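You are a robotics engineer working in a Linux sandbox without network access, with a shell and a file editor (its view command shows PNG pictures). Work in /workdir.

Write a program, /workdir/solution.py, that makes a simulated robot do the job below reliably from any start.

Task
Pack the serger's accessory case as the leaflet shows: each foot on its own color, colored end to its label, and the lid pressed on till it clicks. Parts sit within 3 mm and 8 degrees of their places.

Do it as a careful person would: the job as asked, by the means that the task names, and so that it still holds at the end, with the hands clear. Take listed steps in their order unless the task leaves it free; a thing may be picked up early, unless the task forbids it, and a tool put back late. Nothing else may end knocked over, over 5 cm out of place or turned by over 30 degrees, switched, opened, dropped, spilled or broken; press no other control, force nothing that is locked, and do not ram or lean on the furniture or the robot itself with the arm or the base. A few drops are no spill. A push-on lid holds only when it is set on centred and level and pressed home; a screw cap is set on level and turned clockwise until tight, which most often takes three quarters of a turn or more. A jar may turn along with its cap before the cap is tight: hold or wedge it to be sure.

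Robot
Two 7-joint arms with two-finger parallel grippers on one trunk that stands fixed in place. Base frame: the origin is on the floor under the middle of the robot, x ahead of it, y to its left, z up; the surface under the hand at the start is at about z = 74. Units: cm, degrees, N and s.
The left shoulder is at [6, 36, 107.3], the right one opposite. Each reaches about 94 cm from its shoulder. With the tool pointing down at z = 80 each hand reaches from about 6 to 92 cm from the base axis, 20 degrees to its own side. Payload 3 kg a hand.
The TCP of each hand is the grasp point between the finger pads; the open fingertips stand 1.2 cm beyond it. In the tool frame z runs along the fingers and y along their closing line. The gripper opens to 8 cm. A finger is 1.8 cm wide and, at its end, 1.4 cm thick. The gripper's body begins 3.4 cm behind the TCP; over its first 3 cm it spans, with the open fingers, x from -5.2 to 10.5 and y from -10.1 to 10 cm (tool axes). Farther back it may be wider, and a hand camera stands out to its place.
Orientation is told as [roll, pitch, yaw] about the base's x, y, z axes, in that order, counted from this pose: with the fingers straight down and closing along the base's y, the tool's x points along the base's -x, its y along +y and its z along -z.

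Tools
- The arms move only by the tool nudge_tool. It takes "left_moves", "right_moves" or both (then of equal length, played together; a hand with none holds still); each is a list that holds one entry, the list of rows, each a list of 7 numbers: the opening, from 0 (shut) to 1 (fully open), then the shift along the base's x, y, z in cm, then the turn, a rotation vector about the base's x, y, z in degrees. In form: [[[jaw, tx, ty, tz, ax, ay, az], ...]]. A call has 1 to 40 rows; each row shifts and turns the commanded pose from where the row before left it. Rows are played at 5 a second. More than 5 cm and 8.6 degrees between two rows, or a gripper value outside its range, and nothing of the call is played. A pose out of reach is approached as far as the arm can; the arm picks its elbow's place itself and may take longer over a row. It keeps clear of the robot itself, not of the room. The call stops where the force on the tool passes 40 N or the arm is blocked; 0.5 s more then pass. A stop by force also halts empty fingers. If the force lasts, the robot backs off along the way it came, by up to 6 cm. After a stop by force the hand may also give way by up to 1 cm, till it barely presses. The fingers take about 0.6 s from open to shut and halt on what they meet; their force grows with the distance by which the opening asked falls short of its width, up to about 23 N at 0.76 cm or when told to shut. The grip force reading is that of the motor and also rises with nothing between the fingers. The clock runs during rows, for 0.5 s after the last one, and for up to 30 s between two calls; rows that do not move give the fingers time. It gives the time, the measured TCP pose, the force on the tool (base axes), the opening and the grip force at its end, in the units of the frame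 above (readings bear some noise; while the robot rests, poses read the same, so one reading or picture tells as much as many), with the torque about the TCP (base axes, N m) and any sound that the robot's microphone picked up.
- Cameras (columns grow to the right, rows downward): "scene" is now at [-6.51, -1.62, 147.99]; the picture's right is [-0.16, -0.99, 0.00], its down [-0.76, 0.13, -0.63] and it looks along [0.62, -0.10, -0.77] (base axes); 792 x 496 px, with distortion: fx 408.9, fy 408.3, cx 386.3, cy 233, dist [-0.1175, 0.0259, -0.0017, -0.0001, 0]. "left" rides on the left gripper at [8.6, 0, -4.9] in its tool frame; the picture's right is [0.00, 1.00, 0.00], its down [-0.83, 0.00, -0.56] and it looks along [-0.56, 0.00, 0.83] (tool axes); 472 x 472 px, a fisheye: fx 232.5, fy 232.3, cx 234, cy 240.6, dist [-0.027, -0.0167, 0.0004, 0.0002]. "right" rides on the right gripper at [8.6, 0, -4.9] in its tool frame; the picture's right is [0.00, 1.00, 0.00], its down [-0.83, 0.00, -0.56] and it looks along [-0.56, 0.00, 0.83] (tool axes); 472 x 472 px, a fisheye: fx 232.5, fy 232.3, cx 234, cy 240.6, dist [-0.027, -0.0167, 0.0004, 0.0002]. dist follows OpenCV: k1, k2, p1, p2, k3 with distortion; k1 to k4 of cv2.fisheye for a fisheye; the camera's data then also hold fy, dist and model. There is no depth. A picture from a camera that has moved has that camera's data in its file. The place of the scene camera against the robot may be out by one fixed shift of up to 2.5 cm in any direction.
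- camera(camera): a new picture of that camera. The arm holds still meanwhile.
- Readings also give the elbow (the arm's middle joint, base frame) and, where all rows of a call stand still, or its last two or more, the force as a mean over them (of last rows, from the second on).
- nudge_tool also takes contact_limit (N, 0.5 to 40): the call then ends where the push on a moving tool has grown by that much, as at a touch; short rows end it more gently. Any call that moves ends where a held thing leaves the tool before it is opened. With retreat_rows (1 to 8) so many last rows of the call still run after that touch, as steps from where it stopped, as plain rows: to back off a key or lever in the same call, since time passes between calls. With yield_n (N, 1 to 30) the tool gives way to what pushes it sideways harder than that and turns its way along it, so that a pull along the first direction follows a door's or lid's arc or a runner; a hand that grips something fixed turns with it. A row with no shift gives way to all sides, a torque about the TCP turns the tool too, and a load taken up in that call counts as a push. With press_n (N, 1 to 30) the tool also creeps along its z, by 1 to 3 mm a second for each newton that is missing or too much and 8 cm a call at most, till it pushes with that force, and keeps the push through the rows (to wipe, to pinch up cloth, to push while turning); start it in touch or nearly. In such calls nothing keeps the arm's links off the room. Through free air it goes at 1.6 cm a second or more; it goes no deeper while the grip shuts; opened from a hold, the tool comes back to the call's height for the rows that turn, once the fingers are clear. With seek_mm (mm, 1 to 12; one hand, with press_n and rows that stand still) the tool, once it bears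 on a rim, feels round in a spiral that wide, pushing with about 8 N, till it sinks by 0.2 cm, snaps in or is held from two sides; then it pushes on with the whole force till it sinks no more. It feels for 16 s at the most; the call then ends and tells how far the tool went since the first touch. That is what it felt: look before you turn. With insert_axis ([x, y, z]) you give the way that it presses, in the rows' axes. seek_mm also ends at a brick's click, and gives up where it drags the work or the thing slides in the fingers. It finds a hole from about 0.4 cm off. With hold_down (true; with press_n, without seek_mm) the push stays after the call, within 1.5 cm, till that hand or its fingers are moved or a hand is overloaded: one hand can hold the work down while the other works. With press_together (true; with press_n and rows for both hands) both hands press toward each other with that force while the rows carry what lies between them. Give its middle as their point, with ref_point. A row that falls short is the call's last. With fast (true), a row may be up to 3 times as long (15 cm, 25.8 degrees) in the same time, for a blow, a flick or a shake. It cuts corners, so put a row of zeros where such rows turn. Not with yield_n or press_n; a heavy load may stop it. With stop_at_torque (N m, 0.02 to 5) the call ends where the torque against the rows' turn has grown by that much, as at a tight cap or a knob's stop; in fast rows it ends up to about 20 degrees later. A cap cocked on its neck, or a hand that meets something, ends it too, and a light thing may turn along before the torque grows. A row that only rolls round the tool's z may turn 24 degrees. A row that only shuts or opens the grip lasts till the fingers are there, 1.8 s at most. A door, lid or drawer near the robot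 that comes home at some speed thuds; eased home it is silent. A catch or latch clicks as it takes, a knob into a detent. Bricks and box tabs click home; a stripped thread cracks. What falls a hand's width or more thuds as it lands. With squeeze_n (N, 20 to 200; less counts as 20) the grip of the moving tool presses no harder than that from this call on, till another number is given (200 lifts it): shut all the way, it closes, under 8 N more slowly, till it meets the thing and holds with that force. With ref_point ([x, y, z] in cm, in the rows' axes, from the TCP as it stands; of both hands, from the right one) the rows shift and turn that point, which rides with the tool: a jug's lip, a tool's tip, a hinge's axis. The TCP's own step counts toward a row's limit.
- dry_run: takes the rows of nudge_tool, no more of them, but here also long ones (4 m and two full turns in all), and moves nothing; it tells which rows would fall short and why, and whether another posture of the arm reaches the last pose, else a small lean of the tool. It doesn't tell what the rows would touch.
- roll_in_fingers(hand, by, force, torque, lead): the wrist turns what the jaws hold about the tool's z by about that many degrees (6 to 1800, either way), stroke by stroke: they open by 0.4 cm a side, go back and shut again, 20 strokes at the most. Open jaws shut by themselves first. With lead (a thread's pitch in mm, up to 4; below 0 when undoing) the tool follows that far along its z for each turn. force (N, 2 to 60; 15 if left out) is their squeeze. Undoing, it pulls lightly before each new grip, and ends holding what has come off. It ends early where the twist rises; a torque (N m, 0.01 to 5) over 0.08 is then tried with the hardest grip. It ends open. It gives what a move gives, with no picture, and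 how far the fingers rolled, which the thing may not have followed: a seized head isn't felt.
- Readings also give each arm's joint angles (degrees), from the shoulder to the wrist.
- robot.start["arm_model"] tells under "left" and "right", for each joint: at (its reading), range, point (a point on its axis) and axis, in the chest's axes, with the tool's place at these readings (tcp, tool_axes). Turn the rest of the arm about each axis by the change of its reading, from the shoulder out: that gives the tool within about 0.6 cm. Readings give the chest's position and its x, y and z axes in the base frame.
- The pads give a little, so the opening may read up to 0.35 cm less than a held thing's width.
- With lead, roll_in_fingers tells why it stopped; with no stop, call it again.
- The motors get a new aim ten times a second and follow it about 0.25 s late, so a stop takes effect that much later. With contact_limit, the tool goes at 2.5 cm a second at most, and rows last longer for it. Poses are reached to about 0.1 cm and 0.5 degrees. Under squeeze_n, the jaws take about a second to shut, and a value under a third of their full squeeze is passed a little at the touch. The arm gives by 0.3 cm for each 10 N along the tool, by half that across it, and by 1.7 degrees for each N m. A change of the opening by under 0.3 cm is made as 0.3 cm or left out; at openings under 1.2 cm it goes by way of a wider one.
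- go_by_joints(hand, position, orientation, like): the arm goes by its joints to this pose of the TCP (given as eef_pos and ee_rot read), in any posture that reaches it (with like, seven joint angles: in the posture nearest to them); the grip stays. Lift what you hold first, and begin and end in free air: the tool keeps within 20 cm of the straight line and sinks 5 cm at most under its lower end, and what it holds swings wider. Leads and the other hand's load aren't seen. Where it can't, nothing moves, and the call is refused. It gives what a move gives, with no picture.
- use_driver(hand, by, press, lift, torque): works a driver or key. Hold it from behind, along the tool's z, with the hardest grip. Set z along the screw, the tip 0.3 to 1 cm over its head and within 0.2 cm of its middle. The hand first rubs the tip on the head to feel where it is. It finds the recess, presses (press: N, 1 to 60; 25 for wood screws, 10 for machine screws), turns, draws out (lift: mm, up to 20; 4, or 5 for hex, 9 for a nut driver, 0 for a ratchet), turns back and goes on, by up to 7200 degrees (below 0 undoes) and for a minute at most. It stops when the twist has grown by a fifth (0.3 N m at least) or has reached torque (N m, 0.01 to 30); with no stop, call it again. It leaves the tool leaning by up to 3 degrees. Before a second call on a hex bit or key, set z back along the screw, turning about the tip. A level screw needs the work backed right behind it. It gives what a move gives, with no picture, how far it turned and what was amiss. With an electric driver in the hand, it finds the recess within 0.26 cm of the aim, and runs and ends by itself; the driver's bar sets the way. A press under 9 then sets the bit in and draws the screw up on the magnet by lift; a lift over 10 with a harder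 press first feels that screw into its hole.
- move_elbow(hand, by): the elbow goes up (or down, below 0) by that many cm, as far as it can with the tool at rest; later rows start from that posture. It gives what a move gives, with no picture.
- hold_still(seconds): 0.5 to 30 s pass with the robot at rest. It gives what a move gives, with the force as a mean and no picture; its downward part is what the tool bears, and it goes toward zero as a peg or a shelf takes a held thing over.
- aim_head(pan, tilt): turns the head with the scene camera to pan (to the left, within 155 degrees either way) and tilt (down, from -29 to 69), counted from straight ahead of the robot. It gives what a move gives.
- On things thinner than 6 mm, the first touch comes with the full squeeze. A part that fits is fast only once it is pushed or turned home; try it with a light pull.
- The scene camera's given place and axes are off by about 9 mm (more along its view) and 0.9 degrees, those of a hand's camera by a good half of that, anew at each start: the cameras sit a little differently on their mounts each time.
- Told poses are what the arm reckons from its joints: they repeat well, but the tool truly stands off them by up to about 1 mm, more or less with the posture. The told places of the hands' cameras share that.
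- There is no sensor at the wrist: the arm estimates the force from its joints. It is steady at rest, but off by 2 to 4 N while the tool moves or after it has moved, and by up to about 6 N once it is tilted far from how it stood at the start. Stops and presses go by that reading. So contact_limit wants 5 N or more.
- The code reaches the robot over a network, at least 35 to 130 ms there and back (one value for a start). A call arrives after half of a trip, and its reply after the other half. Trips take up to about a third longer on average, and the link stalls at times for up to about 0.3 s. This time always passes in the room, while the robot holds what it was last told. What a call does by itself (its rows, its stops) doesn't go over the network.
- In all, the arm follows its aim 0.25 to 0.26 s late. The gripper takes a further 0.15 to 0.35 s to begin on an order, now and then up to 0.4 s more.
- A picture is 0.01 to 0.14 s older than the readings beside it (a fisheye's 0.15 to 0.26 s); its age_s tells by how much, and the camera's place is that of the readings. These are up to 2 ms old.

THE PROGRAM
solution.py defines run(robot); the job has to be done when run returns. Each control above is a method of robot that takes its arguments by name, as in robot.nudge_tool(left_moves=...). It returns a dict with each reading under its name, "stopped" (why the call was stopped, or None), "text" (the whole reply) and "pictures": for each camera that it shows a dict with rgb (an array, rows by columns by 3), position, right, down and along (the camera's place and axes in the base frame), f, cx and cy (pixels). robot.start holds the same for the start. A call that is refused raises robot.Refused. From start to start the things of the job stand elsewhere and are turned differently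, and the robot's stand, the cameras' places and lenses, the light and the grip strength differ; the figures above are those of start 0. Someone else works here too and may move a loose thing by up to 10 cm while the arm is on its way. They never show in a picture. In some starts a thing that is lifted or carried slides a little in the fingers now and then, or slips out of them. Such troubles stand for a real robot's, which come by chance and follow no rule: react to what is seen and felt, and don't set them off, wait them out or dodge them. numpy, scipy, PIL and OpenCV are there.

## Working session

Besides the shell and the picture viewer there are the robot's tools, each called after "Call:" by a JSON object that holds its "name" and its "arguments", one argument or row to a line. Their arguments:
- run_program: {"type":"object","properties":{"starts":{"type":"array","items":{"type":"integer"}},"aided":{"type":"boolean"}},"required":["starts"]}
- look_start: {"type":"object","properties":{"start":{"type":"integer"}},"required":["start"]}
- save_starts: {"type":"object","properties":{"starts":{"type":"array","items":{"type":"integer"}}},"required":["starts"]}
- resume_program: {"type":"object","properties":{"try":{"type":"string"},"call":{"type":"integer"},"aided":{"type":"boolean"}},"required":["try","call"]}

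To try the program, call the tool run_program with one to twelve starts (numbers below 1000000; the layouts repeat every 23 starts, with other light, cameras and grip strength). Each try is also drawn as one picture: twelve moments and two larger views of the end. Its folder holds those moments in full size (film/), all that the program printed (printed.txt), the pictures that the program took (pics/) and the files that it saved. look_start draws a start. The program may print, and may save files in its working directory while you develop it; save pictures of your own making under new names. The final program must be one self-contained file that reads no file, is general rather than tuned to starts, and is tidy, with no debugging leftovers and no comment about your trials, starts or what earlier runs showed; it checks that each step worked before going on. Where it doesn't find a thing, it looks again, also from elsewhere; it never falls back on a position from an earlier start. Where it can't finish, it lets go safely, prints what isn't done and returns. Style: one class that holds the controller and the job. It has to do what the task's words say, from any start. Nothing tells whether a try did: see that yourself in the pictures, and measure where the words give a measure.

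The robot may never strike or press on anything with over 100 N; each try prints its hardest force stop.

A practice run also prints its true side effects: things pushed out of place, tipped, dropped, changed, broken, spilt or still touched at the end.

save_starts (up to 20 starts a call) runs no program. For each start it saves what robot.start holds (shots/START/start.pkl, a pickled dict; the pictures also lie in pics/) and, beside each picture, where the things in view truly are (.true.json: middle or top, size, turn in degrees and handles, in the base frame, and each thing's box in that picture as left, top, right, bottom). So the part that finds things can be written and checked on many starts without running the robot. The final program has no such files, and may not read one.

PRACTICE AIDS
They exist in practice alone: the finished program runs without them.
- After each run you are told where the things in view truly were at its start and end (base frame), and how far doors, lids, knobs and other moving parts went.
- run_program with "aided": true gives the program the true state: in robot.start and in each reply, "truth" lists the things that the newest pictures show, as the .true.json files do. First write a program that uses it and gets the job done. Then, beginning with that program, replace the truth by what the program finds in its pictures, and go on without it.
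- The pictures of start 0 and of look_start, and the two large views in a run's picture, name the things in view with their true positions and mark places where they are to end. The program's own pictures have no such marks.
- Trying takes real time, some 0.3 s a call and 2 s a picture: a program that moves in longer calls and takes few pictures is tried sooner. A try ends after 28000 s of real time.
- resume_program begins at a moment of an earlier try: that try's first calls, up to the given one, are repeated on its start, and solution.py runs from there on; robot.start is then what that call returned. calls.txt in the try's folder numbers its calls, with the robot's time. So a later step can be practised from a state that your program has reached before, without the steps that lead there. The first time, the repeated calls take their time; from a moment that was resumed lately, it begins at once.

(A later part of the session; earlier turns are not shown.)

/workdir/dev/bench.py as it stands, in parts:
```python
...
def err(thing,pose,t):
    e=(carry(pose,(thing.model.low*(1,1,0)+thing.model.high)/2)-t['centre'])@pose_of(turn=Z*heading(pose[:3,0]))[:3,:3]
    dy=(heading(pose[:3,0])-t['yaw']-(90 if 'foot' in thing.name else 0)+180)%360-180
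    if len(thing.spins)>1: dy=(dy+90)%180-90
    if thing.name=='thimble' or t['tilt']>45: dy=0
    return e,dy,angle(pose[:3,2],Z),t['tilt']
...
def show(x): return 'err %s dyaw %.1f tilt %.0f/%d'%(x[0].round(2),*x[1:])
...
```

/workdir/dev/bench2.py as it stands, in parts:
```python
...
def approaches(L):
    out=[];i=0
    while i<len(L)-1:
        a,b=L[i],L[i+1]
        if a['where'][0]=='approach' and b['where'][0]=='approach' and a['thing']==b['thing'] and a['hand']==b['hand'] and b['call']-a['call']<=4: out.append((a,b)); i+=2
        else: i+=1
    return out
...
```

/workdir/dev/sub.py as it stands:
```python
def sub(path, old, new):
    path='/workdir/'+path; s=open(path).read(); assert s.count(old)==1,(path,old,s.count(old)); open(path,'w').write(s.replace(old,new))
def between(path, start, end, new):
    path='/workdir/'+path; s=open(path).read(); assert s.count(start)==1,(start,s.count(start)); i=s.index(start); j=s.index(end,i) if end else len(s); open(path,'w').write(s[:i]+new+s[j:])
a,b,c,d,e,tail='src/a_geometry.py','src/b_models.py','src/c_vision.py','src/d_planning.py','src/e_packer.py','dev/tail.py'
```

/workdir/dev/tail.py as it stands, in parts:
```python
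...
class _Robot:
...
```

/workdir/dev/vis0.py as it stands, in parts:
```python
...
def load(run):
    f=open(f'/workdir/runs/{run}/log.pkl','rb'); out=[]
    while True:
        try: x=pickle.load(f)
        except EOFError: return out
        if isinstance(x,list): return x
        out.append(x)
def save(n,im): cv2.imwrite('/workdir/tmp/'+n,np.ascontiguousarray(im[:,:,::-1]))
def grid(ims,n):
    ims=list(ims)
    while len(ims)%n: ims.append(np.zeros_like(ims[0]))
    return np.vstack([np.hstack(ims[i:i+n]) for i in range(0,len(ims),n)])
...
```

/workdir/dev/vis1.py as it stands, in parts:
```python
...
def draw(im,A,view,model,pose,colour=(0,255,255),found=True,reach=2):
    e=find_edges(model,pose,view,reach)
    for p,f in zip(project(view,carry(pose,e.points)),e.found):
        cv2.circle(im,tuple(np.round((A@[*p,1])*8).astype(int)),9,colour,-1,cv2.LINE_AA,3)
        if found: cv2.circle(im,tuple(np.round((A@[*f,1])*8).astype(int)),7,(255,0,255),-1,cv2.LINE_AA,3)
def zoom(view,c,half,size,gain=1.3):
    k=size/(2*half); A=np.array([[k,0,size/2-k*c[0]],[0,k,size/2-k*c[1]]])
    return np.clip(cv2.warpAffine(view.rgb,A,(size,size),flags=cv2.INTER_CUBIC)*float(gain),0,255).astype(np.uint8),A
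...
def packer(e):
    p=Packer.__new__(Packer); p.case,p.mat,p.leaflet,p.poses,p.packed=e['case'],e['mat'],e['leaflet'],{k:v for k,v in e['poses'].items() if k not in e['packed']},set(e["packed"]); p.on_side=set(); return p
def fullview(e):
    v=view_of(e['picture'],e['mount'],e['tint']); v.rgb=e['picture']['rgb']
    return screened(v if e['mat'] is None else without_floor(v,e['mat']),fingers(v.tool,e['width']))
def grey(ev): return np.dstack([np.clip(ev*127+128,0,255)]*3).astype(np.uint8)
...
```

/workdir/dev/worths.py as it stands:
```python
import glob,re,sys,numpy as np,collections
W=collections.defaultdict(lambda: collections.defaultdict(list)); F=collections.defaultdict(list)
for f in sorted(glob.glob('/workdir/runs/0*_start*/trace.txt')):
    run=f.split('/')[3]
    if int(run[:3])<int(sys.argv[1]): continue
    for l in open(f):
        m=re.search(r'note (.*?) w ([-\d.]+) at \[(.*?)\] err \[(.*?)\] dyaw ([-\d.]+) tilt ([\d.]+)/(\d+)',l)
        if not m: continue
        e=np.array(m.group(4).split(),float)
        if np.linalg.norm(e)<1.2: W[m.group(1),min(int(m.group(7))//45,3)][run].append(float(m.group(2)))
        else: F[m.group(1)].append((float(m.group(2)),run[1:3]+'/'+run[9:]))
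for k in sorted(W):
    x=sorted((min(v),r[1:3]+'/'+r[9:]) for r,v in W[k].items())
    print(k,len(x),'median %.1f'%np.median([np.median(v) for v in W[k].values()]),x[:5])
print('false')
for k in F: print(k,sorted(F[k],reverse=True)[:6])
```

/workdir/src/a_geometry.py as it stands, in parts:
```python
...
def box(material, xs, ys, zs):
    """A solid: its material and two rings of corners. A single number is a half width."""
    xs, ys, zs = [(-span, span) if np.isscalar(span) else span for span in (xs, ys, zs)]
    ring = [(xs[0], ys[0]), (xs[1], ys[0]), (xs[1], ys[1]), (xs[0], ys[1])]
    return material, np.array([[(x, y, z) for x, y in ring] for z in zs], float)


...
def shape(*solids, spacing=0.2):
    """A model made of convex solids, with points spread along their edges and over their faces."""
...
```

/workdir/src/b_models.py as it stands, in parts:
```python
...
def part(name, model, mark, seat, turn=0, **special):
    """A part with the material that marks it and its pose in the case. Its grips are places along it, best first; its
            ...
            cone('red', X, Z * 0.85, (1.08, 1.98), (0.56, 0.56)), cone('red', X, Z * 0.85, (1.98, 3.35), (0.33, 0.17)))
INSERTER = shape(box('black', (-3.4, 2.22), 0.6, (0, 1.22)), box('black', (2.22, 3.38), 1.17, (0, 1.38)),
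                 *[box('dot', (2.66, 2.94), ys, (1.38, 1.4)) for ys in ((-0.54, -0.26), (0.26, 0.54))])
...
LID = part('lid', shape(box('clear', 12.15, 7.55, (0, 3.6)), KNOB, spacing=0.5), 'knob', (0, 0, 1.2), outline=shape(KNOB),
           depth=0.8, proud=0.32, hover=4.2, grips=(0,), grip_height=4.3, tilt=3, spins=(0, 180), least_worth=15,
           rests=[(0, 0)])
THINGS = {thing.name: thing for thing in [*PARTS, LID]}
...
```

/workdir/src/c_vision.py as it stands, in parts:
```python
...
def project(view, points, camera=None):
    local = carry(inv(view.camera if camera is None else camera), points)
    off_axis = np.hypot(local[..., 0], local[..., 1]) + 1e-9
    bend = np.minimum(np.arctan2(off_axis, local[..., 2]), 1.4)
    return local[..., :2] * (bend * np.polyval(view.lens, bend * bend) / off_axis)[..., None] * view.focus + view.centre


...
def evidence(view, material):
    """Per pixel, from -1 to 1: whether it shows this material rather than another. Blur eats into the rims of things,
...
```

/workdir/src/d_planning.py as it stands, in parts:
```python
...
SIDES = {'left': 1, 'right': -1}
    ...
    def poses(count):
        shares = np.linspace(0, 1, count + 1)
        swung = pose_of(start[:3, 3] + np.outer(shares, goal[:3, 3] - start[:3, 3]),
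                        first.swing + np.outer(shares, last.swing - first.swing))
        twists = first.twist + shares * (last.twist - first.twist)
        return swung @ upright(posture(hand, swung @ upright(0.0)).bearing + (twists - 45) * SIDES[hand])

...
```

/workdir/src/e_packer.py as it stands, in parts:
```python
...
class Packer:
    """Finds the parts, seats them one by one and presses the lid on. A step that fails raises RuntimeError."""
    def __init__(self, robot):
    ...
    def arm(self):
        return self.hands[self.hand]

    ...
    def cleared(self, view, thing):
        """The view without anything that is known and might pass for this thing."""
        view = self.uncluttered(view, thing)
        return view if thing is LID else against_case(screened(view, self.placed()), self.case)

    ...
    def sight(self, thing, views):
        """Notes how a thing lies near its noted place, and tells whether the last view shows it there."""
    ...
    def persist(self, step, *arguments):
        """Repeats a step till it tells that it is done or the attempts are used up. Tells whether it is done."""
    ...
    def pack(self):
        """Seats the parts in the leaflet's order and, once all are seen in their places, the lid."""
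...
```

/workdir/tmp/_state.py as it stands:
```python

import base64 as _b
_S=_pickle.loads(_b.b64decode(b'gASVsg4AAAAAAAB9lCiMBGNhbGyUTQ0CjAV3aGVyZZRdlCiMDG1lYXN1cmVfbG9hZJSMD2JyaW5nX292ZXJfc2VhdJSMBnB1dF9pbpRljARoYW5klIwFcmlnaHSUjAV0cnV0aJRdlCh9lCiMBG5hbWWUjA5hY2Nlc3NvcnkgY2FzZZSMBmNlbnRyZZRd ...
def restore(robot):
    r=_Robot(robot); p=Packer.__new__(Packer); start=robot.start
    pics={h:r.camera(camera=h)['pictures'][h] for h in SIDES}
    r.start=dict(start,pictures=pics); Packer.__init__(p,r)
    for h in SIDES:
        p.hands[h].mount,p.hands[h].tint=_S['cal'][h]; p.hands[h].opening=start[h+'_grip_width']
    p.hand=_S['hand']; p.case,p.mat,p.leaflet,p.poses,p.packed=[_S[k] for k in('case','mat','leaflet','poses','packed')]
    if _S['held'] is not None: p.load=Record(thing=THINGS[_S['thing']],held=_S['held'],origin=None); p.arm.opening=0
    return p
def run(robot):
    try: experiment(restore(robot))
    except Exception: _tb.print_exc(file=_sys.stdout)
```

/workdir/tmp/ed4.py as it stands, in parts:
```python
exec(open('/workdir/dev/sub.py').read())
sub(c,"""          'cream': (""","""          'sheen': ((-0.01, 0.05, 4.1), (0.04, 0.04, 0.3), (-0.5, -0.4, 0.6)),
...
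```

```bash
cd /workdir && cat dev/bench2.py dev/vis1.py; ls runs; ls tmp | head -80
```

```text
"""approach benchmark"""
exec(open('/workdir/dev/bench.py').read().split("def do(")[0])
def approaches(L):
    out=[];i=0
    while i<len(L)-1:
        a,b=L[i],L[i+1]
        if a['where'][0]=='approach' and b['where'][0]=='approach' and a['thing']==b['thing'] and a['hand']==b['hand'] and b['call']-a['call']<=4: out.append((a,b)); i+=2
        else: i+=1
    return out
ONLY=[a[2:] for a in sys.argv[1:] if a.startswith('--')]
def do(run):
    L=load(run); out=[]; rows=[]
    for a,b in approaches(L):
        th=THINGS[a['thing']]
        if ONLY and not any(o in th.name for o in ONLY): continue
        p=packer(a); va,vb=fullview(a),fullview(b); ta,tb=tr(a,th.name),tr(b,th.name)
        if not ta: continue
        got=[]; note=p.note
        p.note=lambda t,g:(got.append(g),note(t,g))[1]
        shifted=not tb or norm(np.subtract(ta['centre'],tb['centre']))>.3
        ok1=p.sight(th,[va]); x1=err(th,p.poses[th.name],ta)
        ok2=ok1 and p.sight(th,[va,vb]); x=err(th,p.poses[th.name],ta)
        oncase=(abs(carry(inv(a['case']),ta['centre'])[:2])<(13,8.5)).all()
        if ok2==shifted or (ok2 and bad(x)): out.append('%s %d %s ok %s %s moved %s%s w %s | %s | %s'%(run[4:],a['call'],th.name,ok1,ok2,shifted,' ONCASE'*int(oncase),np.round([g.worth for g in got],1),show(x1),show(x)))
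        if ok2 and not shifted: rows.append((th.name,ta['tilt'],*x[0],*x[1:3],got[-1].worth,oncase))
    return '\n'.join(out),rows
if __name__=='__main__':
    runs=[a for a in sys.argv[1:] if a[0]!='-'] or DATA; R=[]
    with Pool(2) as p:
        for r,rows in p.imap(do,runs):
            R+=rows
            if r: print(r,flush=True)
    for n in THINGS:
        x=np.array([r[2:8] for r in R if r[0]==n and r[1]<2 and not r[8]])
        if len(x): print('%-16s %2d mean %s sd %s minw %.1f'%(n,len(x),x.mean(0).round(2),x.std(0).round(2),x[:,5].min()))
exec(open('/workdir/dev/vis0.py').read())
def newview(e):
    v=view_of(e['picture'],e['mount'],e['tint']); rgb=e['picture']['rgb']
    v=screened(v,fingers(v.tool,e['width'])); v.rgb=rgb; return v
NAMES={'lid':'accessory case lid','case':'accessory case'}
def tr(e,name):
    return next((t for t in e['truth'] if t['name']==NAMES.get(name,name)),None)
def others(e,name=None):
    poses={**e['poses'],**{n:e['case']@THINGS[n].seat for n in e['packed']}}
    return [(THINGS[n].outline,p) for n,p in poses.items() if n!=name]
def draw(im,A,view,model,pose,colour=(0,255,255),found=True,reach=2):
    e=find_edges(model,pose,view,reach)
    for p,f in zip(project(view,carry(pose,e.points)),e.found):
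        cv2.circle(im,tuple(np.round((A@[*p,1])*8).astype(int)),9,colour,-1,cv2.LINE_AA,3)
        if found: cv2.circle(im,tuple(np.round((A@[*f,1])*8).astype(int)),7,(255,0,255),-1,cv2.LINE_AA,3)
def zoom(view,c,half,size,gain=1.3):
    k=size/(2*half); A=np.array([[k,0,size/2-k*c[0]],[0,k,size/2-k*c[1]]])
    return np.clip(cv2.warpAffine(view.rgb,A,(size,size),flags=cv2.INTER_CUBIC)*float(gain),0,255).astype(np.uint8),A
import json
def picview(run,name,mount,tint):
    p=json.load(open(f'/workdir/runs/{run}/pics/{name}.json')); p['rgb']=cv2.imread(f'/workdir/runs/{run}/pics/{name}.png')[:,:,::-1].copy()
    m=moved(MOUNT,mount[:3],mount[3:]); v=view_of(p,m,np.array(tint)); v=screened(v,fingers(v.tool,8)); v.rgb=p['rgb']; return v
def packer(e):
    p=Packer.__new__(Packer); p.case,p.mat,p.leaflet,p.poses,p.packed=e['case'],e['mat'],e['leaflet'],{k:v for k,v in e['poses'].items() if k not in e['packed']},set(e["packed"]); p.on_side=set(); return p
def fullview(e):
    v=view_of(e['picture'],e['mount'],e['tint']); v.rgb=e['picture']['rgb']
    return screened(v if e['mat'] is None else without_floor(v,e['mat']),fingers(v.tool,e['width']))
def grey(ev): return np.dstack([np.clip(ev*127+128,0,255)]*3).astype(np.uint8)
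def label(im,t): cv2.putText(im,t,(3,14),0,.45,(255,255,0),1,cv2.LINE_AA); return im
def surveys(L):
    out=[];cur=[]
    for i,e in enumerate(L):
        if 'survey' in e['where'][:1]: cur.append(i)
        if len(cur)==len(SURVEY) or (cur and 'survey' not in e['where'][:1]): out.append(cur); cur=[]
    return out
def agreement(model, pose, views):
    total, area = np.sum([support(model, pose[None], view, evidence_maps(model, view)) for view in views], (0, 2))
    return total / (area + 1)
002_start1
004_start0
005_start0
006_start0
006_start13
006_start4
006_start7
006_start9
007_start0
008_start0
009_start1
009_start12
009_start16
009_start2
009_start20
009_start22
009_start4
009_start6
009_start8
009_start9
010_start0
011_start0
011_start2
012_start0
013_start0
014_start0
015_start0
016_start0
016_start2
016_start3
016_start5
017_start1
017_start10
017_start11
017_start13
017_start22
017_start4
017_start7
017_start9
018_start0
018_start1
018_start10
018_start2
018_start3
018_start4
018_start5
018_start6
018_start7
018_start8
019_start12
019_start13
019_start14
019_start15
019_start16
019_start17
019_start18
019_start19
019_start20
019_start21
019_start22
019_start9
020_start12
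021_start46
021_start47
021_start48
021_start51
021_start52
021_start54
021_start56
021_start57
021_start65
021_start66
022_start46
023_start49
023_start50
023_start53
023_start55
023_start58
023_start59
023_start61
023_start68
_state.py
a.png
a0.png
a1.png
b.png
bench_a.txt
c.png
calib.pkl
case1.pkl
case1.py
case2.py
case3.py
colours.pkl
cs.py
d1.py
d2.py
deltas.pkl
dots.py
e.py
ed1.py
ed2.py
ed3.py
ed4.py
edit1.py
edit2.py
edit3.py
edit4.py
edit5.py
edit6.py
edit7.py
ev.png
ev.py
ev2.py
ev3.py
i1.png
i1.py
i2.png
i2.py
i3.png
i3.py
j1.py
l1.py
l2.py
labels_011_start0.pkl
labels_011_start2.pkl
labels_017_start1.pkl
labels_017_start10.pkl
labels_017_start11.pkl
labels_017_start13.pkl
labels_017_start22.pkl
labels_017_start4.pkl
labels_017_start7.pkl
labels_017_start9.pkl
leafy.pkl
lid1.py
lid2.py
loads.pkl
mem.pkl
mem.py
o0.txt
o1.txt
p1.txt
p2.txt
pat.py
pix.npy
s1.py
s2.py
s3.py
s4.py
seat.pkl
seat1.py
seat2.py
seat3.pkl
seat3.py
seat4.py
seat5.py
seatdata.py
seatset.pkl
slides.pkl
src_018
```

```bash
cd /workdir && cat dev/vis0.py; sed -n 1,40p dev/bench.py; diff -r tmp/src_023 src | head -200
```

```text
import glob,pickle,time,sys
for _f in sorted(glob.glob('/workdir/src/[a-e]_*.py')): exec(compile(open(_f).read(),_f,'exec'))
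np.set_printoptions(precision=3,suppress=True,linewidth=170)
def load(run):
    f=open(f'/workdir/runs/{run}/log.pkl','rb'); out=[]
    while True:
        try: x=pickle.load(f)
        except EOFError: return out
        if isinstance(x,list): return x
        out.append(x)
def save(n,im): cv2.imwrite('/workdir/tmp/'+n,np.ascontiguousarray(im[:,:,::-1]))
def grid(ims,n):
    ims=list(ims)
    while len(ims)%n: ims.append(np.zeros_like(ims[0]))
    return np.vstack([np.hstack(ims[i:i+n]) for i in range(0,len(ims),n)])
def tool_pose(r,h):
    p=np.eye(4); p[:3,:3]=Rotation.from_euler('xyz',r[h+'_ee_rot'],degrees=True).as_matrix()@np.diag([-1.,1,-1]); p[:3,3]=r[h+'_eef_pos']; return p
def truth_pose(t): return pose_of([*t['centre'][:2],t['foot_top_z'][0]],[0,0,t['yaw']])
def truths(L):
    T={}
    for l in L:
        for t in l[2]['truth']: T.setdefault(t['name'],t)
    return T
def crop(view,centre,half,size,model=None,pose=None,found=False,gain=1):
    """magnified picture around a point with the model's visible edges"""
    c=project(view,np.array([centre]))[0]; k=size/(2*half)
    A=np.array([[k,0,size/2-k*c[0]],[0,k,size/2-k*c[1]]]); im=cv2.warpAffine(view.rgb,A,(size,size),flags=cv2.INTER_CUBIC)
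    im=np.clip(im*float(gain),0,255).astype(np.uint8)
    if model is not None:
        e=find_edges(model,pose,view,2)
        for p,f in zip(project(view,carry(pose,e.points)),e.found):
            cv2.circle(im,tuple(np.round((A@[*p,1])*8).astype(int)),8,(0,255,255),-1,cv2.LINE_AA,3)
            if found: cv2.circle(im,tuple(np.round((A@[*f,1])*8).astype(int)),6,(255,0,255),-1,cv2.LINE_AA,3)
    return im
RUNS=['009_start%d'%s for s in (1,2,4,6,8,9,12,16,20,22)]
def bounds_report(model,obs,reach=2.5,quiet=False):
    """obs: list of (pose,view). robust shift of each box bound"""
    E=[(find_edges(model,p,v,reach),p,v) for p,v in obs]; out={}
    for i,(mat,rings) in enumerate(model.solids):
        lo,hi=rings.reshape(-1,3).min(0),rings.reshape(-1,3).max(0); line=[]
        for ax in range(3):
            for val in (lo[ax],hi[ax]):
                G=[];S=[];W=[]
                for e,p,v in E:
                    if not len(e.points): continue
                    sel=(abs(e.points[:,ax]-val)<.015)&(e.points>lo-.02).all(1)&(e.points<hi+.02).all(1)
                    if not sel.any(): continue
                    g=edge_gaps(e,p,v); s=(edge_gaps(e,p@pose_of(np.eye(3)[ax]*.01),v)-g)/.01
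                    G+=list(g[sel]);S+=list(s[sel]);W+=list(e.weights[sel])
                G,S,W=map(np.array,(G,S,W))
                if len(G)<10 or (W*S*S).sum()<300: line.append('%6.2f (  --- )'%val); continue
                d=0
                for _ in range(20):
                    w=W*W/(1+((G+S*d)/.5)**2); d=-(w*S*G).sum()/(w*S*S).sum()
                line.append('%6.2f (%6.2f)'%(val,val+d)); out[i,ax,val]=val+d
        if not quiet: print('%-7s'%mat,' '.join(line))
    return out
PART={p.name:p for p in PARTS}
def part_truth(t):
    return pose_of([*t['centre'][:2],t['foot_top_z'][0]],[0,0,t['yaw']+(90 if 'foot' in t['name'] else 0)])
def mounts(): return pickle.load(open('/workdir/tmp/calib.pkl','rb'))
def mkview(r,h,mount,tint=USUAL_TINT):
    v=view_of(r['pictures'][h],mount,tint); v.rgb=r['pictures'][h]['rgb']; v.opening=r[h+'_grip_width']; return v
"""survey benchmark: python3 dev/bench.py [-a] runs..."""
exec(open('/workdir/dev/vis1.py').read())
from multiprocessing import Pool
import os
cv2.setNumThreads(1)
DATA=[r for r in sorted(os.listdir('/workdir/runs')) if r[:3] in ('019','021','023') and os.path.exists(f'/workdir/runs/{r}/log.pkl')]
def err(thing,pose,t):
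    e=(carry(pose,(thing.model.low*(1,1,0)+thing.model.high)/2)-t['centre'])@pose_of(turn=Z*heading(pose[:3,0]))[:3,:3]
    dy=(heading(pose[:3,0])-t['yaw']-(90 if 'foot' in thing.name else 0)+180)%360-180
    if len(thing.spins)>1: dy=(dy+90)%180-90
    if thing.name=='thimble' or t['tilt']>45: dy=0
    return e,dy,angle(pose[:3,2],Z),t['tilt']
def bad(x): return abs(x[0]).max()>.3 or abs(x[1])>4 or abs(x[2]-x[3])>6
def show(x): return 'err %s dyaw %.1f tilt %.0f/%d'%(x[0].round(2),*x[1:])
def do(run):
    L=load(run); out=[]
    for s in surveys(L)[:1]:
        if len(s)<len(SURVEY): continue
        p=packer(L[s[0]]); views=[fullview(L[i]) for i in s]; t0=time.time()
        T={t['name']:t for i in s for t in L[i]['truth']}
        p.mat=find_mat(views,p.mat[:3,3]); p.leaflet=find_leaflet(views,p.mat); p.poses={}
        out.append(run)
        line=[]
        for th in sorted(THINGS.values(),key=lambda th:-th.model.high[0]):
            if th.name in p.packed: continue
            vs=[p.cleared(v,th) for v in views]
            g=spot(th,vs,p.mat,p.supports()); t=T.get(NAMES.get(th.name,th.name))
            if g is None: out.append('   %s NONE'%th.name); continue
            ag=agreement(th.model,g.pose,nearest_views(vs,g.pose[:3,3],2)); p.note(th,g)
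            x=err(th,g.pose,t) if t else None
            h=None
            if '-a' in sys.argv and x and not bad(x):
                big=shape(box('x',th.model.high[0]+.5,th.model.high[1]+.5,(-.3,th.model.high[2]+.5)),spacing=5)
                v2=[screened(v,[(big,g.pose)]) for v in vs]; h=spot(th,v2,p.mat,p.supports())
            line.append('%s %.1f'%(th.name[:4]+th.name[-1],g.worth)+(' [%.1f]'%h.worth if h else ''))
            if x and bad(x): out.append('   %s w %.1f %s'%(th.name,g.worth,show(x)))
        th=PARTS[0]; vs=[p.cleared(v,None) for v in views]; h=spot(altered(th,mark='sole',rests=[(180,1)]),vs,p.mat,p.supports())
        line.append('SOLE %s'%(h and '%.1f sharp %.2f at %s'%(h.worth,sharpness(th.model,h.pose,nearest_views(vs,h.pose[:3,3],1)[0]),h.pose[:2,3].round())))
        out.append('   '+'; '.join(line)+' (%.0fs)'%(time.time()-t0))
    return '\n'.join(out)
diff -r tmp/src_023/a_geometry.py src/a_geometry.py
161a162,166
> def is_low(pose):
>     """Whether a thing lies on the table or the mat, rather than on the case or in the air."""
>     return pose[2, 3] < TABLE_TOP + 1.5
> 
> 
diff -r tmp/src_023/b_models.py src/b_models.py
25c25,27
<     return shape(*solids, *trims[trim])
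---
>     model = shape(*solids, *trims[trim])
>     model.paint = np.where(model.skin[:, 2] < 0.06, 'sole', model.paint)
>     return model
31,33c33,36
<     Where a part on its side looks much the same, the jaws' reading tells the two apart."""
<     usual = Record(name=name, model=model, outline=model, mark=mark, seat=pose_of(seat, Z * turn),
<                    depth=0.5, hover=3.2, grips=(0, 0.3, -0.3), grip_height=0.75, tilt=12, spins=(0,), least_worth=1.5,
---
>     Where a part on its side looks much the same, the jaws' reading tells the two apart. Pressed into its seat, it may
>     stand proud by a little."""
>     usual = Record(name=name, model=model, outline=model, mark=mark, seat=pose_of(seat, Z * turn), depth=0.5, proud=0.2,
>                    hover=3.2, grips=(0, 0.3, -0.3), grip_height=0.75, tilt=12, spins=(0,), least_worth=1.2,
58c61
<     part('needle inserter', INSERTER, 'black', (6.03, 5.35, 1.5), grips=(0.3, -0.3, 0.8, -1.2, -2.3),
---
>     part('needle inserter', INSERTER, 'black', (6.03, 5.35, 1.5), grips=(0.3, -0.3, 0.8, -1.2, -2.3), least_worth=2.5,
60c63,64
<     part('looper brush', BRUSH, 'white', (-5.7, 5.35, 1.5), grips=(0.9, 0.3, -1, -2.4, -3.5, 3.6), rests=[(0, 0), (90, 0.3)])]
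---
>     part('looper brush', BRUSH, 'white', (-5.7, 5.35, 1.5), grips=(0.9, 0.3, -1, -2.4, -3.5, 3.6), proud=0.12,
>          least_worth=2.5, rests=[(0, 0), (90, 0.3)])]
69c73,74
<            depth=0.8, hover=4.2, grips=(0,), grip_height=4.3, tilt=2, spins=(0, 180), least_worth=15, rests=[(0, 0)])
---
>            depth=0.8, proud=0.32, hover=4.2, grips=(0,), grip_height=4.3, tilt=3, spins=(0, 180), least_worth=15,
>            rests=[(0, 0)])
diff -r tmp/src_023/c_vision.py src/c_vision.py
11c11
<           'veiled table': ((0.03, -0.07, 4.6), (0.035, 0.04, 0.3), (-0.6, 0, 0)),
---
>           'veiled wood': ((0.05, -0.08, 4.6), (0.04, 0.045, 0.3), (-0.7, 0, 0)),
15a16
>           'sheen': ((-0.01, 0.05, 4.1), (0.04, 0.04, 0.3), (-0.5, -0.4, 0.6)),
26c27,28
< LOOKS = {'knob': ('wood', 'table'), 'clear': ('veiled mat', 'veiled table'), 'print': ('white', 'felt', 'black')}
---
> LOOKS = {'knob': ('wood', 'table'), 'clear': ('veiled mat', 'veiled wood'), 'print': ('white', 'felt', 'black'),
>          'black': ('black', 'sheen'), 'sole': ('steel', 'white')}
126c128,129
<     return {'steel': 0.4 * verdict + 0.1, 'clear': 0.05 * verdict, 'dot': 5 * verdict}.get(material, verdict) * view.usable
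---
>     gain, bias = {'steel': (0.4, 0.1), 'sole': (0.7, 0), 'clear': (0.05, 0), 'dot': (5, 0)}.get(material, (1, 0))
>     return (gain * verdict + bias) * view.usable
374,375c377,379
<     places, height = [], TABLE_TOP + 0.5 + thing.model.skin[thing.model.paint == thing.mark, 2].mean()
<     size = norm(thing.model.facets[thing.model.paint == thing.mark], axis=1).sum() / 4
---
>     places, marked = [], thing.model.paint == thing.mark
>     height = TABLE_TOP + 0.5 + max(thing.model.skin[marked, 2].mean(), 0.7)
>     size = np.maximum(np.c_[thing.model.facets, -thing.model.facets][marked], 0).sum(0).max()
diff -r tmp/src_023/d_planning.py src/d_planning.py
279c279
<     ready = (thing is LID or pose[2, 2] > 0.9995 and pose[2, 3] < TABLE_TOP + 1.5) and failures % 5 < 4
---
>     ready = (thing is LID or pose[2, 2] > 0.9995) and is_low(pose) and failures % 5 < 4
diff -r tmp/src_023/e_packer.py src/e_packer.py
6c6
< ROUNDS = 3
---
> ROUNDS = 4
27c27
<         self.mat = self.case = self.leaflet = self.load = self.trouble = None
---
>         self.mat = self.case = self.leaflet = self.load = self.dropped = self.trouble = None
48c48
<         return [(MAT, self.mat), (CASE_BLOCK, self.case)]
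---
>         return [(MAT, self.mat), (CASE_BLOCK, self.case), *self.placed()]
67,68c67
<         return [*self.supports(), (SURROUNDS, self.mat), leaflet, *self.placed(),
<                 *[(other.model, pose) for other, pose in self.loose(thing)]]
---
>         return [*self.supports(), (SURROUNDS, self.mat), leaflet, *[(other.model, pose) for other, pose in self.loose(thing)]]
73c72
<         return screened(view, [(other.outline, pose) for other, pose in self.loose(thing)] + leaflet)
---
>         return screened(view, [(other.model, pose) for other, pose in self.loose(thing)] + leaflet)
77,78c76,77
<         view = screened(self.uncluttered(view, thing), self.placed())
<         return screened(view, [(CASE_BLOCK, self.case)]) if thing is LID else against_case(view, self.case)
---
>         view = self.uncluttered(view, thing)
>         return view if thing is LID else against_case(screened(view, self.placed()), self.case)
99c98,99
<                 self.poses[self.load.thing.name], self.load = self.tool() @ self.load.held, None
---
>                 self.dropped = self.load.thing
>                 self.poses[self.dropped.name], self.load = self.tool() @ self.load.held, None
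222c222,228
<                 self.note(thing, spot(thing, [self.cleared(view, thing) for view in views], self.mat, self.supports()))
---
>                 self.find(thing, views)
> 
>     def find(self, thing, views):
>         """Notes where these views show a thing, and tells whether they do. An upturned foot may show only its sole."""
>         views = [self.cleared(view, thing) for view in views]
>         guises = [thing] + [altered(thing, mark='sole', rests=thing.rests[-1:])] * ('sole' in thing.model.paint)
>         return any(self.note(thing, spot(guise, views, self.mat, self.supports())) for guise in guises)
231a238
>         """Looks for the case. While something hides it, its noted place stands."""
237d243
<         raise RuntimeError('the case is not to be seen')
258,262c264,266
<         last = self.poses.pop(thing.name, None)
<         if last is not None:
<             view = self.look_at(np.r_[last[:2, 3], TABLE_TOP + 1.5], 24)
<             if self.note(thing, spot(thing, [self.cleared(view, thing)], self.mat, self.supports())):
<                 return
---
>         last, self.dropped = self.poses.pop(thing.name, None), None
>         if last is not None and self.find(thing, [self.look_at(np.r_[last[:2, 3], TABLE_TOP + 1.5], 24)]):
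>             return
318d321
<         self.take_stock()
325d327
<         return True
443c445
<         down = self.press(goal, 0.4 * depth) < depth - 0.2 and self.press(goal, -0.35) < 0.4 * depth
---
>         down = self.press(goal, 0.4 * depth) < depth - 0.2 and self.press(goal, -0.35) < self.load.thing.proud
461c463
<         return self.approach(thing)
---
>         return self.hunt(thing) if thing is self.dropped else self.approach(thing)
487a490,497
>     def close(self):
>         """One go at the lid, after a look at the parts unless it may be lying on them. Tells whether that is over,
>         which it also is if a part has to be seated first."""
>         self.take_stock()
>         if LID.name in self.poses and is_low(self.poses[LID.name]):
>             self.inspect()
>         return len(self.packed) < len(PARTS) or self.attempt(LID)
> 
525c535,536
<             if self.persist(self.inspect) and len(self.packed) == len(PARTS) and self.persist(self.attempt, LID):
---
>             self.persist(self.close)
>             if LID.name in self.packed:
```

```bash
cd /workdir && export OMP_NUM_THREADS=1 && cat > tmp/br1.py <<'E'
exec(open('/workdir/dev/bench2.py').read().split("ONLY=")[0])
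ims=[]
for run,call in (('019_start18',529),('019_start14',410)):
    L=load(run)
    a,b=[x for x in approaches(L) if x[0]['call']==call][0]
    th=THINGS[a['thing']]; p=packer(a); va,vb=fullview(a),fullview(b); ta=tr(a,th.name); print(ta)
    print(p.poses[th.name][:3,3], err(th,p.poses[th.name],ta))
    for vs in ([va],[va,vb]):
        p.sight(th,vs); print(show(err(th,p.poses[th.name],ta)))
    for v in (va,vb):
        c=project(v,np.array([ta['centre']]))[0]; im,A=zoom(v,c,110,400); draw(im,A,v,th.model,p.poses[th.name],found=False); ims.append(im)
        w=p.cleared(v,th)
        for m in ('white','black'):
            ims.append(cv2.warpAffine(grey(evidence(w,m)),A,(400,400)))
save('a.png',grid(ims,6))
E
python3 tmp/br1.py
```

```text
{'name': 'looper brush', 'centre': [45.9, -8.1, 74.7], 'size': [9.6, 1.8, 1.4], 'yaw': -160.0, 'tilt': 0, 'foot_top_z': [74.0, 75.4]}
[46.013 -8.015 74.052] (array([-0.157, -0.044, -0.023]), np.float64(0.02529132917982224), np.float64(0.24001379462344435), 0)
err [-1.63 -0.06 -0.08] dyaw 0.1 tilt 0/0
err [-0.96 -0.07 -0.08] dyaw -0.0 tilt 0/0
{'name': 'looper brush', 'centre': [76.6, -7.4, 75.6], 'size': [9.6, 1.8, 1.4], 'yaw': 53.0, 'tilt': 0, 'foot_top_z': [74.9, 76.3]}
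[76.397 -7.584 74.899] (array([-0.289,  0.051, -0.076]), np.float64(0.04094052972004647), np.float64(0.0033711148367539454), 0)
err [-0.34  0.05 -0.07] dyaw -0.1 tilt 0/0
err [-0.34  0.05 -0.07] dyaw -0.1 tilt 0/0
```

View /workdir/tmp/a.png

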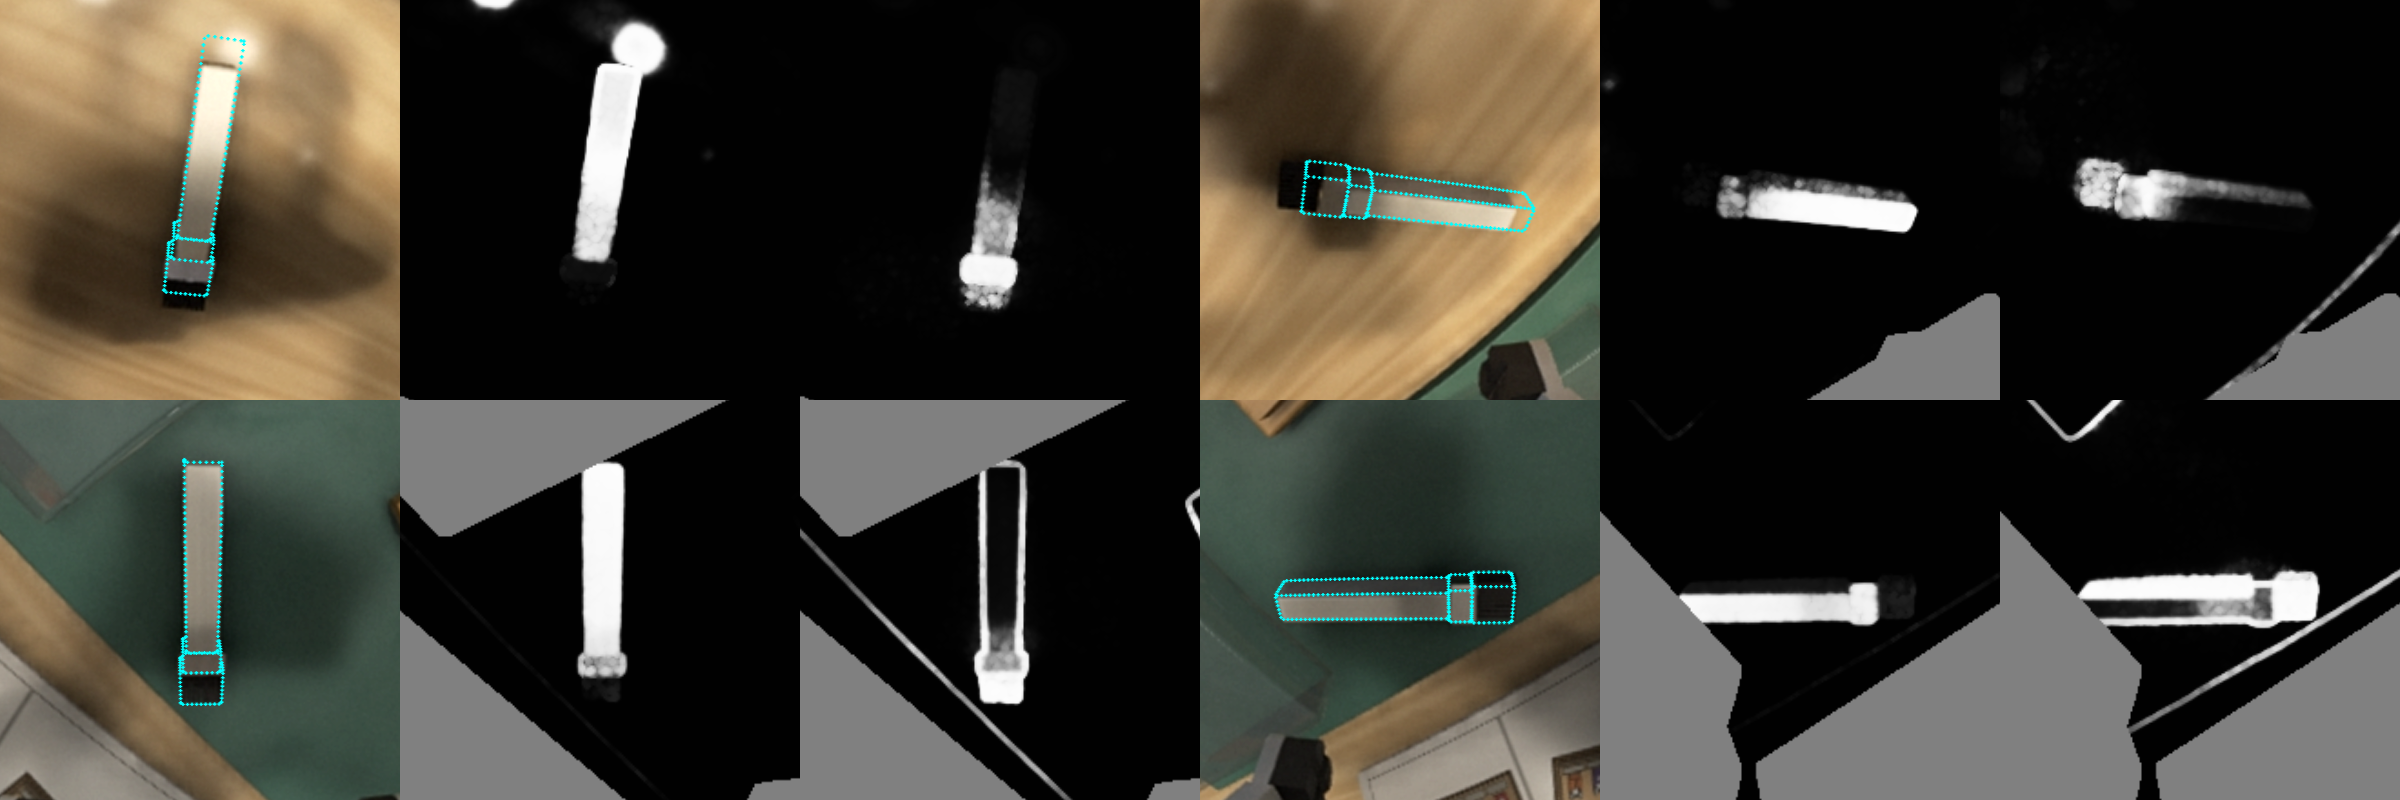

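```bash
cd /workdir && export OMP_NUM_THREADS=1 && cat > tmp/e.py <<'E'
exec(open('/workdir/dev/sub.py').read())
sub(b,"INSERTER = shape(box('black', (-3.4, 2.22), 0.6, (0, 1.22)), box('black', (2.22, 3.38), 1.17, (0, 1.38)),","INSERTER = shape(box('gloss', (-3.4, 2.22), 0.6, (0, 1.22)), box('gloss', (2.22, 3.38), 1.17, (0, 1.38)),")
sub(b,"part('needle inserter', INSERTER, 'black',","part('needle inserter', INSERTER, 'gloss',")
sub(c,"'black': ('black', 'sheen'), 'sole'","'gloss': ('black', 'sheen'), 'sole'")
sub(b,"tilt=3, spins=(0, 180), least_worth=15,","tilt=2, spins=(0, 180), least_worth=18,")
E
python3 tmp/e.py && time python3 dev/bench2.py --lid --brush
```

```text
start14 410 looper brush ok True True moved False w [10.2  8.7] | err [-0.34  0.05 -0.07] dyaw -0.1 tilt 0/0 | err [-0.34  0.05 -0.07] dyaw -0.1 tilt 0/0
start54 664 lid ok True True moved False w [32.8 33.5] | err [-0.13 -0.13 -0.01] dyaw 0.6 tilt 0/0 | err [-0.31  0.12 -0.01] dyaw 0.3 tilt 0/0
start54 680 lid ok False False moved False w [13.4] | err [-6.87  0.39  3.74] dyaw 4.9 tilt 0/7 | err [-6.87  0.39  3.74] dyaw 4.9 tilt 0/7
start49 644 lid ok False False moved False ONCASE w [14.6] | err [-3.8  -2.05  3.38] dyaw 4.0 tilt 0/9 | err [-3.8  -2.05  3.38] dyaw 4.0 tilt 0/9
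start58 965 looper brush ok True True moved False w [9.6 8. ] | err [ 1.96 -0.16  1.62] dyaw 0.0 tilt 16/90 | err [ 1.69 -0.13  1.3 ] dyaw 0.0 tilt 13/90
start58 1040 looper brush ok False False moved False w [] | err [-2.09  5.05  5.19] dyaw 0.5 tilt 48/0 | err [-2.09  5.05  5.19] dyaw 0.5 tilt 48/0
start59 450 looper brush ok False False moved False w [] | err [-0.81  3.97  6.08] dyaw -52.4 tilt 10/0 | err [-0.81  3.97  6.08] dyaw -52.4 tilt 10/0
start59 570 lid ok False False moved False ONCASE w [16.4] | err [-5.7  -0.11  3.31] dyaw 12.8 tilt 0/9 | err [-5.7  -0.11  3.31] dyaw 12.8 tilt 0/9
looper brush     51 mean [-0.02 -0.   -0.08  0.06  0.05  9.62] sd [0.1  0.1  0.02 0.4  0.33 1.33] minw 6.1
lid              22 mean [-0.02  0.01 -0.02  0.06  0.01 33.48] sd [0.11 0.09 0.02 0.57 0.03 0.62] minw 32.4
real	1m24.520s
user	2m34.824s
sys	0m7.082s
```

```bash
cd /workdir && python3 dev/worths.py 19 | tail -15; for x in "49 625 650" "59 555 575" "50 105 125" "58 125 145"; do set -- $x; echo "=== $1"; awk -v a=$2 -v b=$3 '{ if ($1 ~ /^[0-9]+$/) n=$1; if (n>=a && n<=b) print }' runs/023_start$1/trace.txt | cut -c1-190; done
```

```text
('needle inserter', 0) 29 median 8.9 [(-1.5, '23/50'), (4.1, '23/58'), (5.3, '23/53'), (5.4, '19/18'), (6.3, '19/22')]
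('oil bottle', 0) 29 median 10.7 [(4.9, '21/57'), (7.9, '21/48'), (8.2, '21/52'), (8.4, '19/17'), (8.5, '23/59')]
('oil bottle', 2) 1 median 6.7 [(6.2, '23/50')]
('piping foot', 0) 29 median 3.4 [(1.6, '23/68'), (2.0, '19/16'), (2.0, '23/50'), (2.1, '23/58'), (2.4, '19/12')]
('piping foot', 2) 1 median 2.9 [(2.0, '21/47')]
('piping foot', 3) 2 median 0.9 [(-1.0, '23/50'), (0.3, '23/58')]
('ruffle foot', 0) 29 median 4.4 [(2.5, '23/50'), (3.0, '21/51'), (3.1, '19/12'), (3.1, '19/17'), (3.2, '21/65')]
('ruffle foot', 2) 4 median 3.7 [(3.2, '23/53'), (3.4, '19/17'), (3.6, '23/58'), (3.7, '21/54')]
('thimble', 0) 29 median 2.7 [(2.0, '19/18'), (2.0, '21/47'), (2.0, '21/65'), (2.0, '23/59'), (2.1, '19/13')]
('thimble', 2) 3 median 3.1 [(2.6, '23/55'), (2.9, '19/9'), (2.9, '23/53')]
false
lid [(6.1, '21/54')]
cording foot [(-0.4, '23/49'), (-0.4, '23/49'), (-1.6, '23/49'), (-1.6, '23/49'), (-1.8, '23/49')]
piping foot [(0.2, '23/50'), (0.1, '23/50'), (0.1, '23/50'), (0.1, '23/50'), (0.1, '23/50'), (0.1, '23/50')]
looper brush [(9.6, '23/58'), (8.1, '23/58'), (6.6, '23/55')]
=== 49
 625  1218s r choose_plan direct ax1 skew 0 pitch -0 roll 0 open 3.9/1.5 str 55.4 tw 37 -> [61. -4.] pitch 0 tw -15 (0.0s)
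 629  1229s r note lid w 34.1 at [ 69.8 -36.7  74.9] err [ 0.09 -0.04 -0.04] dyaw -0.1 tilt 0.0/0 (0.0s)
 630  1229s r choose_plan direct ax1 skew 0 pitch -0 roll 0 open 3.9/1.5 str 55.4 tw 37 -> [61. -4.] pitch -0 tw -15 (0.0s)
 632  1234s r note lid w 33.0 at [ 69.8 -36.7  74.9] err [ 0.08 -0.04 -0.04] dyaw -0.1 tilt 0.0/0 (0.0s)
 633  1234s r choose_plan direct ax1 skew 0 pitch -0 roll 0 open 3.9/1.5 str 55.4 tw 37 -> [61. -4.] pitch -0 tw -15 (0.0s)
      shut 1.57
 637  1242s r pick width 1.57/1.50 (0.0s)
      DROP lid at [-0.1  0.  10.8]
 639  1246s r TROUBLE in travel: it slipped from the fingers
-- lid failures 1
 641  1248s r find_case_again  (6.2s)
 642  1248s r choose_plan direct ax1 skew 0 pitch -0 roll 0 open 3.9/1.5 str 55.0 tw -15 -> [61. -4.] pitch -0 tw -15 (0.0s)
 646  1260s r sight lid NOT THERE (1.0s)
 648  1262s r note lid None (0.0s)
=== 59
 555   973s r note lid w 34.5 at [ 65.2 -28.8  74.9] err [ 0.11  0.13 -0.02] dyaw 0.4 tilt 0.0/0 (0.0s)
 556   973s r choose_plan direct ax1 skew 0 pitch -0 roll 0 open 3.9/1.5 str 51.3 tw 31 -> [66.  1.] pitch -0 tw -14 (0.0s)
 558   978s r note lid w 34.5 at [ 65.2 -28.8  74.9] err [-0.12 -0.13 -0.02] dyaw 0.3 tilt 0.0/0 (0.0s)
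 559   978s r choose_plan direct ax1 skew 0 pitch -0 roll 0 open 3.9/1.5 str 51.3 tw 31 -> [66.  1.] pitch -0 tw -14 (0.1s)
      shut 1.6
 563   986s r pick width 1.60/1.50 (0.0s)
      DROP lid at [ 2.9 -0.1 10.8]
 565   990s r TROUBLE in travel: it slipped from the fingers
-- lid failures 1
 567   991s r find_case_again  (6.9s)
 568   991s r choose_plan direct ax1 skew 0 pitch -0 roll 0 open 3.9/1.5 str 60.0 tw -9 -> [66.  1.] pitch -0 tw -14 (0.0s)
 572  1004s r sight lid NOT THERE (1.1s)
 574  1006s r note lid w 9.7 at [65.2 -7.9 77. ] err [-0.33 -0.02  0.05] dyaw -1.9 tilt 1.4/9 (0.0s)
=== 50
 108   220s l note piping foot w 2.9 at [67.  16.7 74.9] err [-0.1  -0.01 -0.03] dyaw -1.4 tilt 0.0/0 (0.0s)
 109   220s l choose_plan direct ax1 skew 0 pitch -0 roll 0 open 3.0/1.8 str 56.1 tw -119 -> [68. -8.] pitch -0 tw -100 (0.1s)
 111   225s l note piping foot w 2.8 at [67.  16.7 74.9] err [-0.1  -0.01 -0.03] dyaw -1.4 tilt 0.0/0 (0.0s)
 112   225s l choose_plan direct ax1 skew 0 pitch -0 roll 0 open 3.0/1.8 str 56.1 tw -119 -> [68. -8.] pitch -0 tw -100 (0.1s)
      shut 1.7
 116   234s l pick width 1.70/1.78 (0.0s)
      DROP piping foot at [-2.  -3.1  6.4]
 118   238s l TROUBLE in travel: it slipped from the fingers
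-- piping foot failures 2
 121   240s l find_case_again  (3.1s)
      joints left [ -6. -29.  -1. 156.  -0.  54.  -6.] -> [ -6. -29.  -1. 156.  -0.  54.  -6.] [ 0.02 -0.02  0.03] [-0.1, 0.2, -0.1] None
=== 58
 127   248s l note piping foot w 2.8 at [68.9 21.8 74.9] err [ 0.07 -0.03 -0.03] dyaw 0.6 tilt 0.0/0 (0.0s)
 128   248s l choose_plan direct ax1 skew 0 pitch -0 roll 0 open 3.0/1.8 str 56.6 tw -57 -> [73.  2.] pitch -0 tw -110 (0.1s)
 130   252s l note piping foot w 2.4 at [68.9 21.8 74.9] err [ 0.07 -0.03 -0.03] dyaw 0.5 tilt 0.0/0 (0.0s)
 131   252s l choose_plan direct ax1 skew 0 pitch -0 roll 0 open 3.0/1.8 str 56.6 tw -57 -> [73.  2.] pitch -0 tw -110 (0.1s)
      shut 1.73
 135   260s l pick width 1.73/1.78 (0.0s)
      DROP piping foot at [-1.9 -3.1  6.6]
 137   264s l TROUBLE in travel: it slipped from the fingers
-- piping foot failures 2
 140   267s l find_case_again  (3.2s)
      joints left [-23. -31.  17. 156.  11.  54. -15.] -> [ -4. -30.  -2. 156.  -2.  53.  -5.] [-0.01 -0.01  0.02] [0.2, -0.2, -0.1] None
```

```bash
cd /workdir && cat > dev/mkexp.py <<'E'
"""python3 dev/mkexp.py body.py RUN:CALL ... : dev build + restored states (picked by the joint angles) + experiment(p) in body.py"""
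import pickle,sys,base64,subprocess
body=sys.argv[1]; _jobs=sys.argv[2:]
exec(open('/workdir/dev/vis0.py').read())
S=[]
for job in _jobs:
    _run,i=job.split(':'); L=load(_run); e=dict([l for l in L if l['call']>=int(i)][0]); e.pop('picture'); e['packed']=set(e['packed'])
    e['cal']={l['hand']:(l['mount'],l['tint']) for l in L}; S.append(e); print(_run,'resume at call',e['call']-1)
open('/workdir/tmp/_state.py','w').write('''
import base64 as _b
_ALL=_pickle.loads(_b.b64decode(%r))
def restore(robot):
    global _S
    r=_Robot(robot); p=Packer.__new__(Packer); start=robot.start
    _S=min(_ALL,key=lambda e:norm(np.subtract(e['joints'],start[e['hand']+'_joint angles'])))
    pics={h:r.camera(camera=h)['pictures'][h] for h in SIDES}
    r.start=dict(start,pictures=pics); Packer.__init__(p,r)
    for h in SIDES:
        p.hands[h].mount,p.hands[h].tint=_S['cal'][h]; p.hands[h].opening=start[h+'_grip_width']
    p.hand=_S['hand']; p.case,p.mat,p.leaflet,p.poses,p.packed=[_S[k] for k in('case','mat','leaflet','poses','packed')]
    if _S['held'] is not None: p.load=Record(thing=THINGS[_S['thing']],held=_S['held'],origin=None); p.arm.opening=0
    return p
def run(robot):
    try: experiment(restore(robot))
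    except Exception: _tb.print_exc(file=_sys.stdout)
'''%base64.b64encode(pickle.dumps(S)))
subprocess.run(['python3','/workdir/dev/build.py','/workdir/tmp/_state.py',body])
E
cat > tmp/body1.py <<'E'
def experiment(p):
    thing = THINGS[_S['thing']]
    p.dropped, p.upset = thing, True
    if thing is LID:
        p.pack()
    else:
        p.persist(p.attempt, thing)
    p.persist(p.withdraw)
    print('packed', sorted(p.packed), _TROUBLES)
E
python3 dev/mkexp.py tmp/body1.py 023_start49:640 023_start59:566 023_start50:119 023_start58:138; cat dev/build.py
```

```text
1700 lines
023_start49 resume at call 640
023_start59 resume at call 566
023_start50 resume at call 120
023_start58 resume at call 139
import glob,sys
text=''.join(open(f).read() for f in sorted(glob.glob('/workdir/src/[a-e]_*.py')))
if 'final' not in sys.argv: text+=open('/workdir/dev/tail.py').read()
for extra in sys.argv[1:]:
    if extra.endswith('.py'): text+=open(extra).read()
open('/workdir/solution.py','w').write(text); compile(text,'solution.py','exec'); print(len(text.split('\n')),'lines')
```

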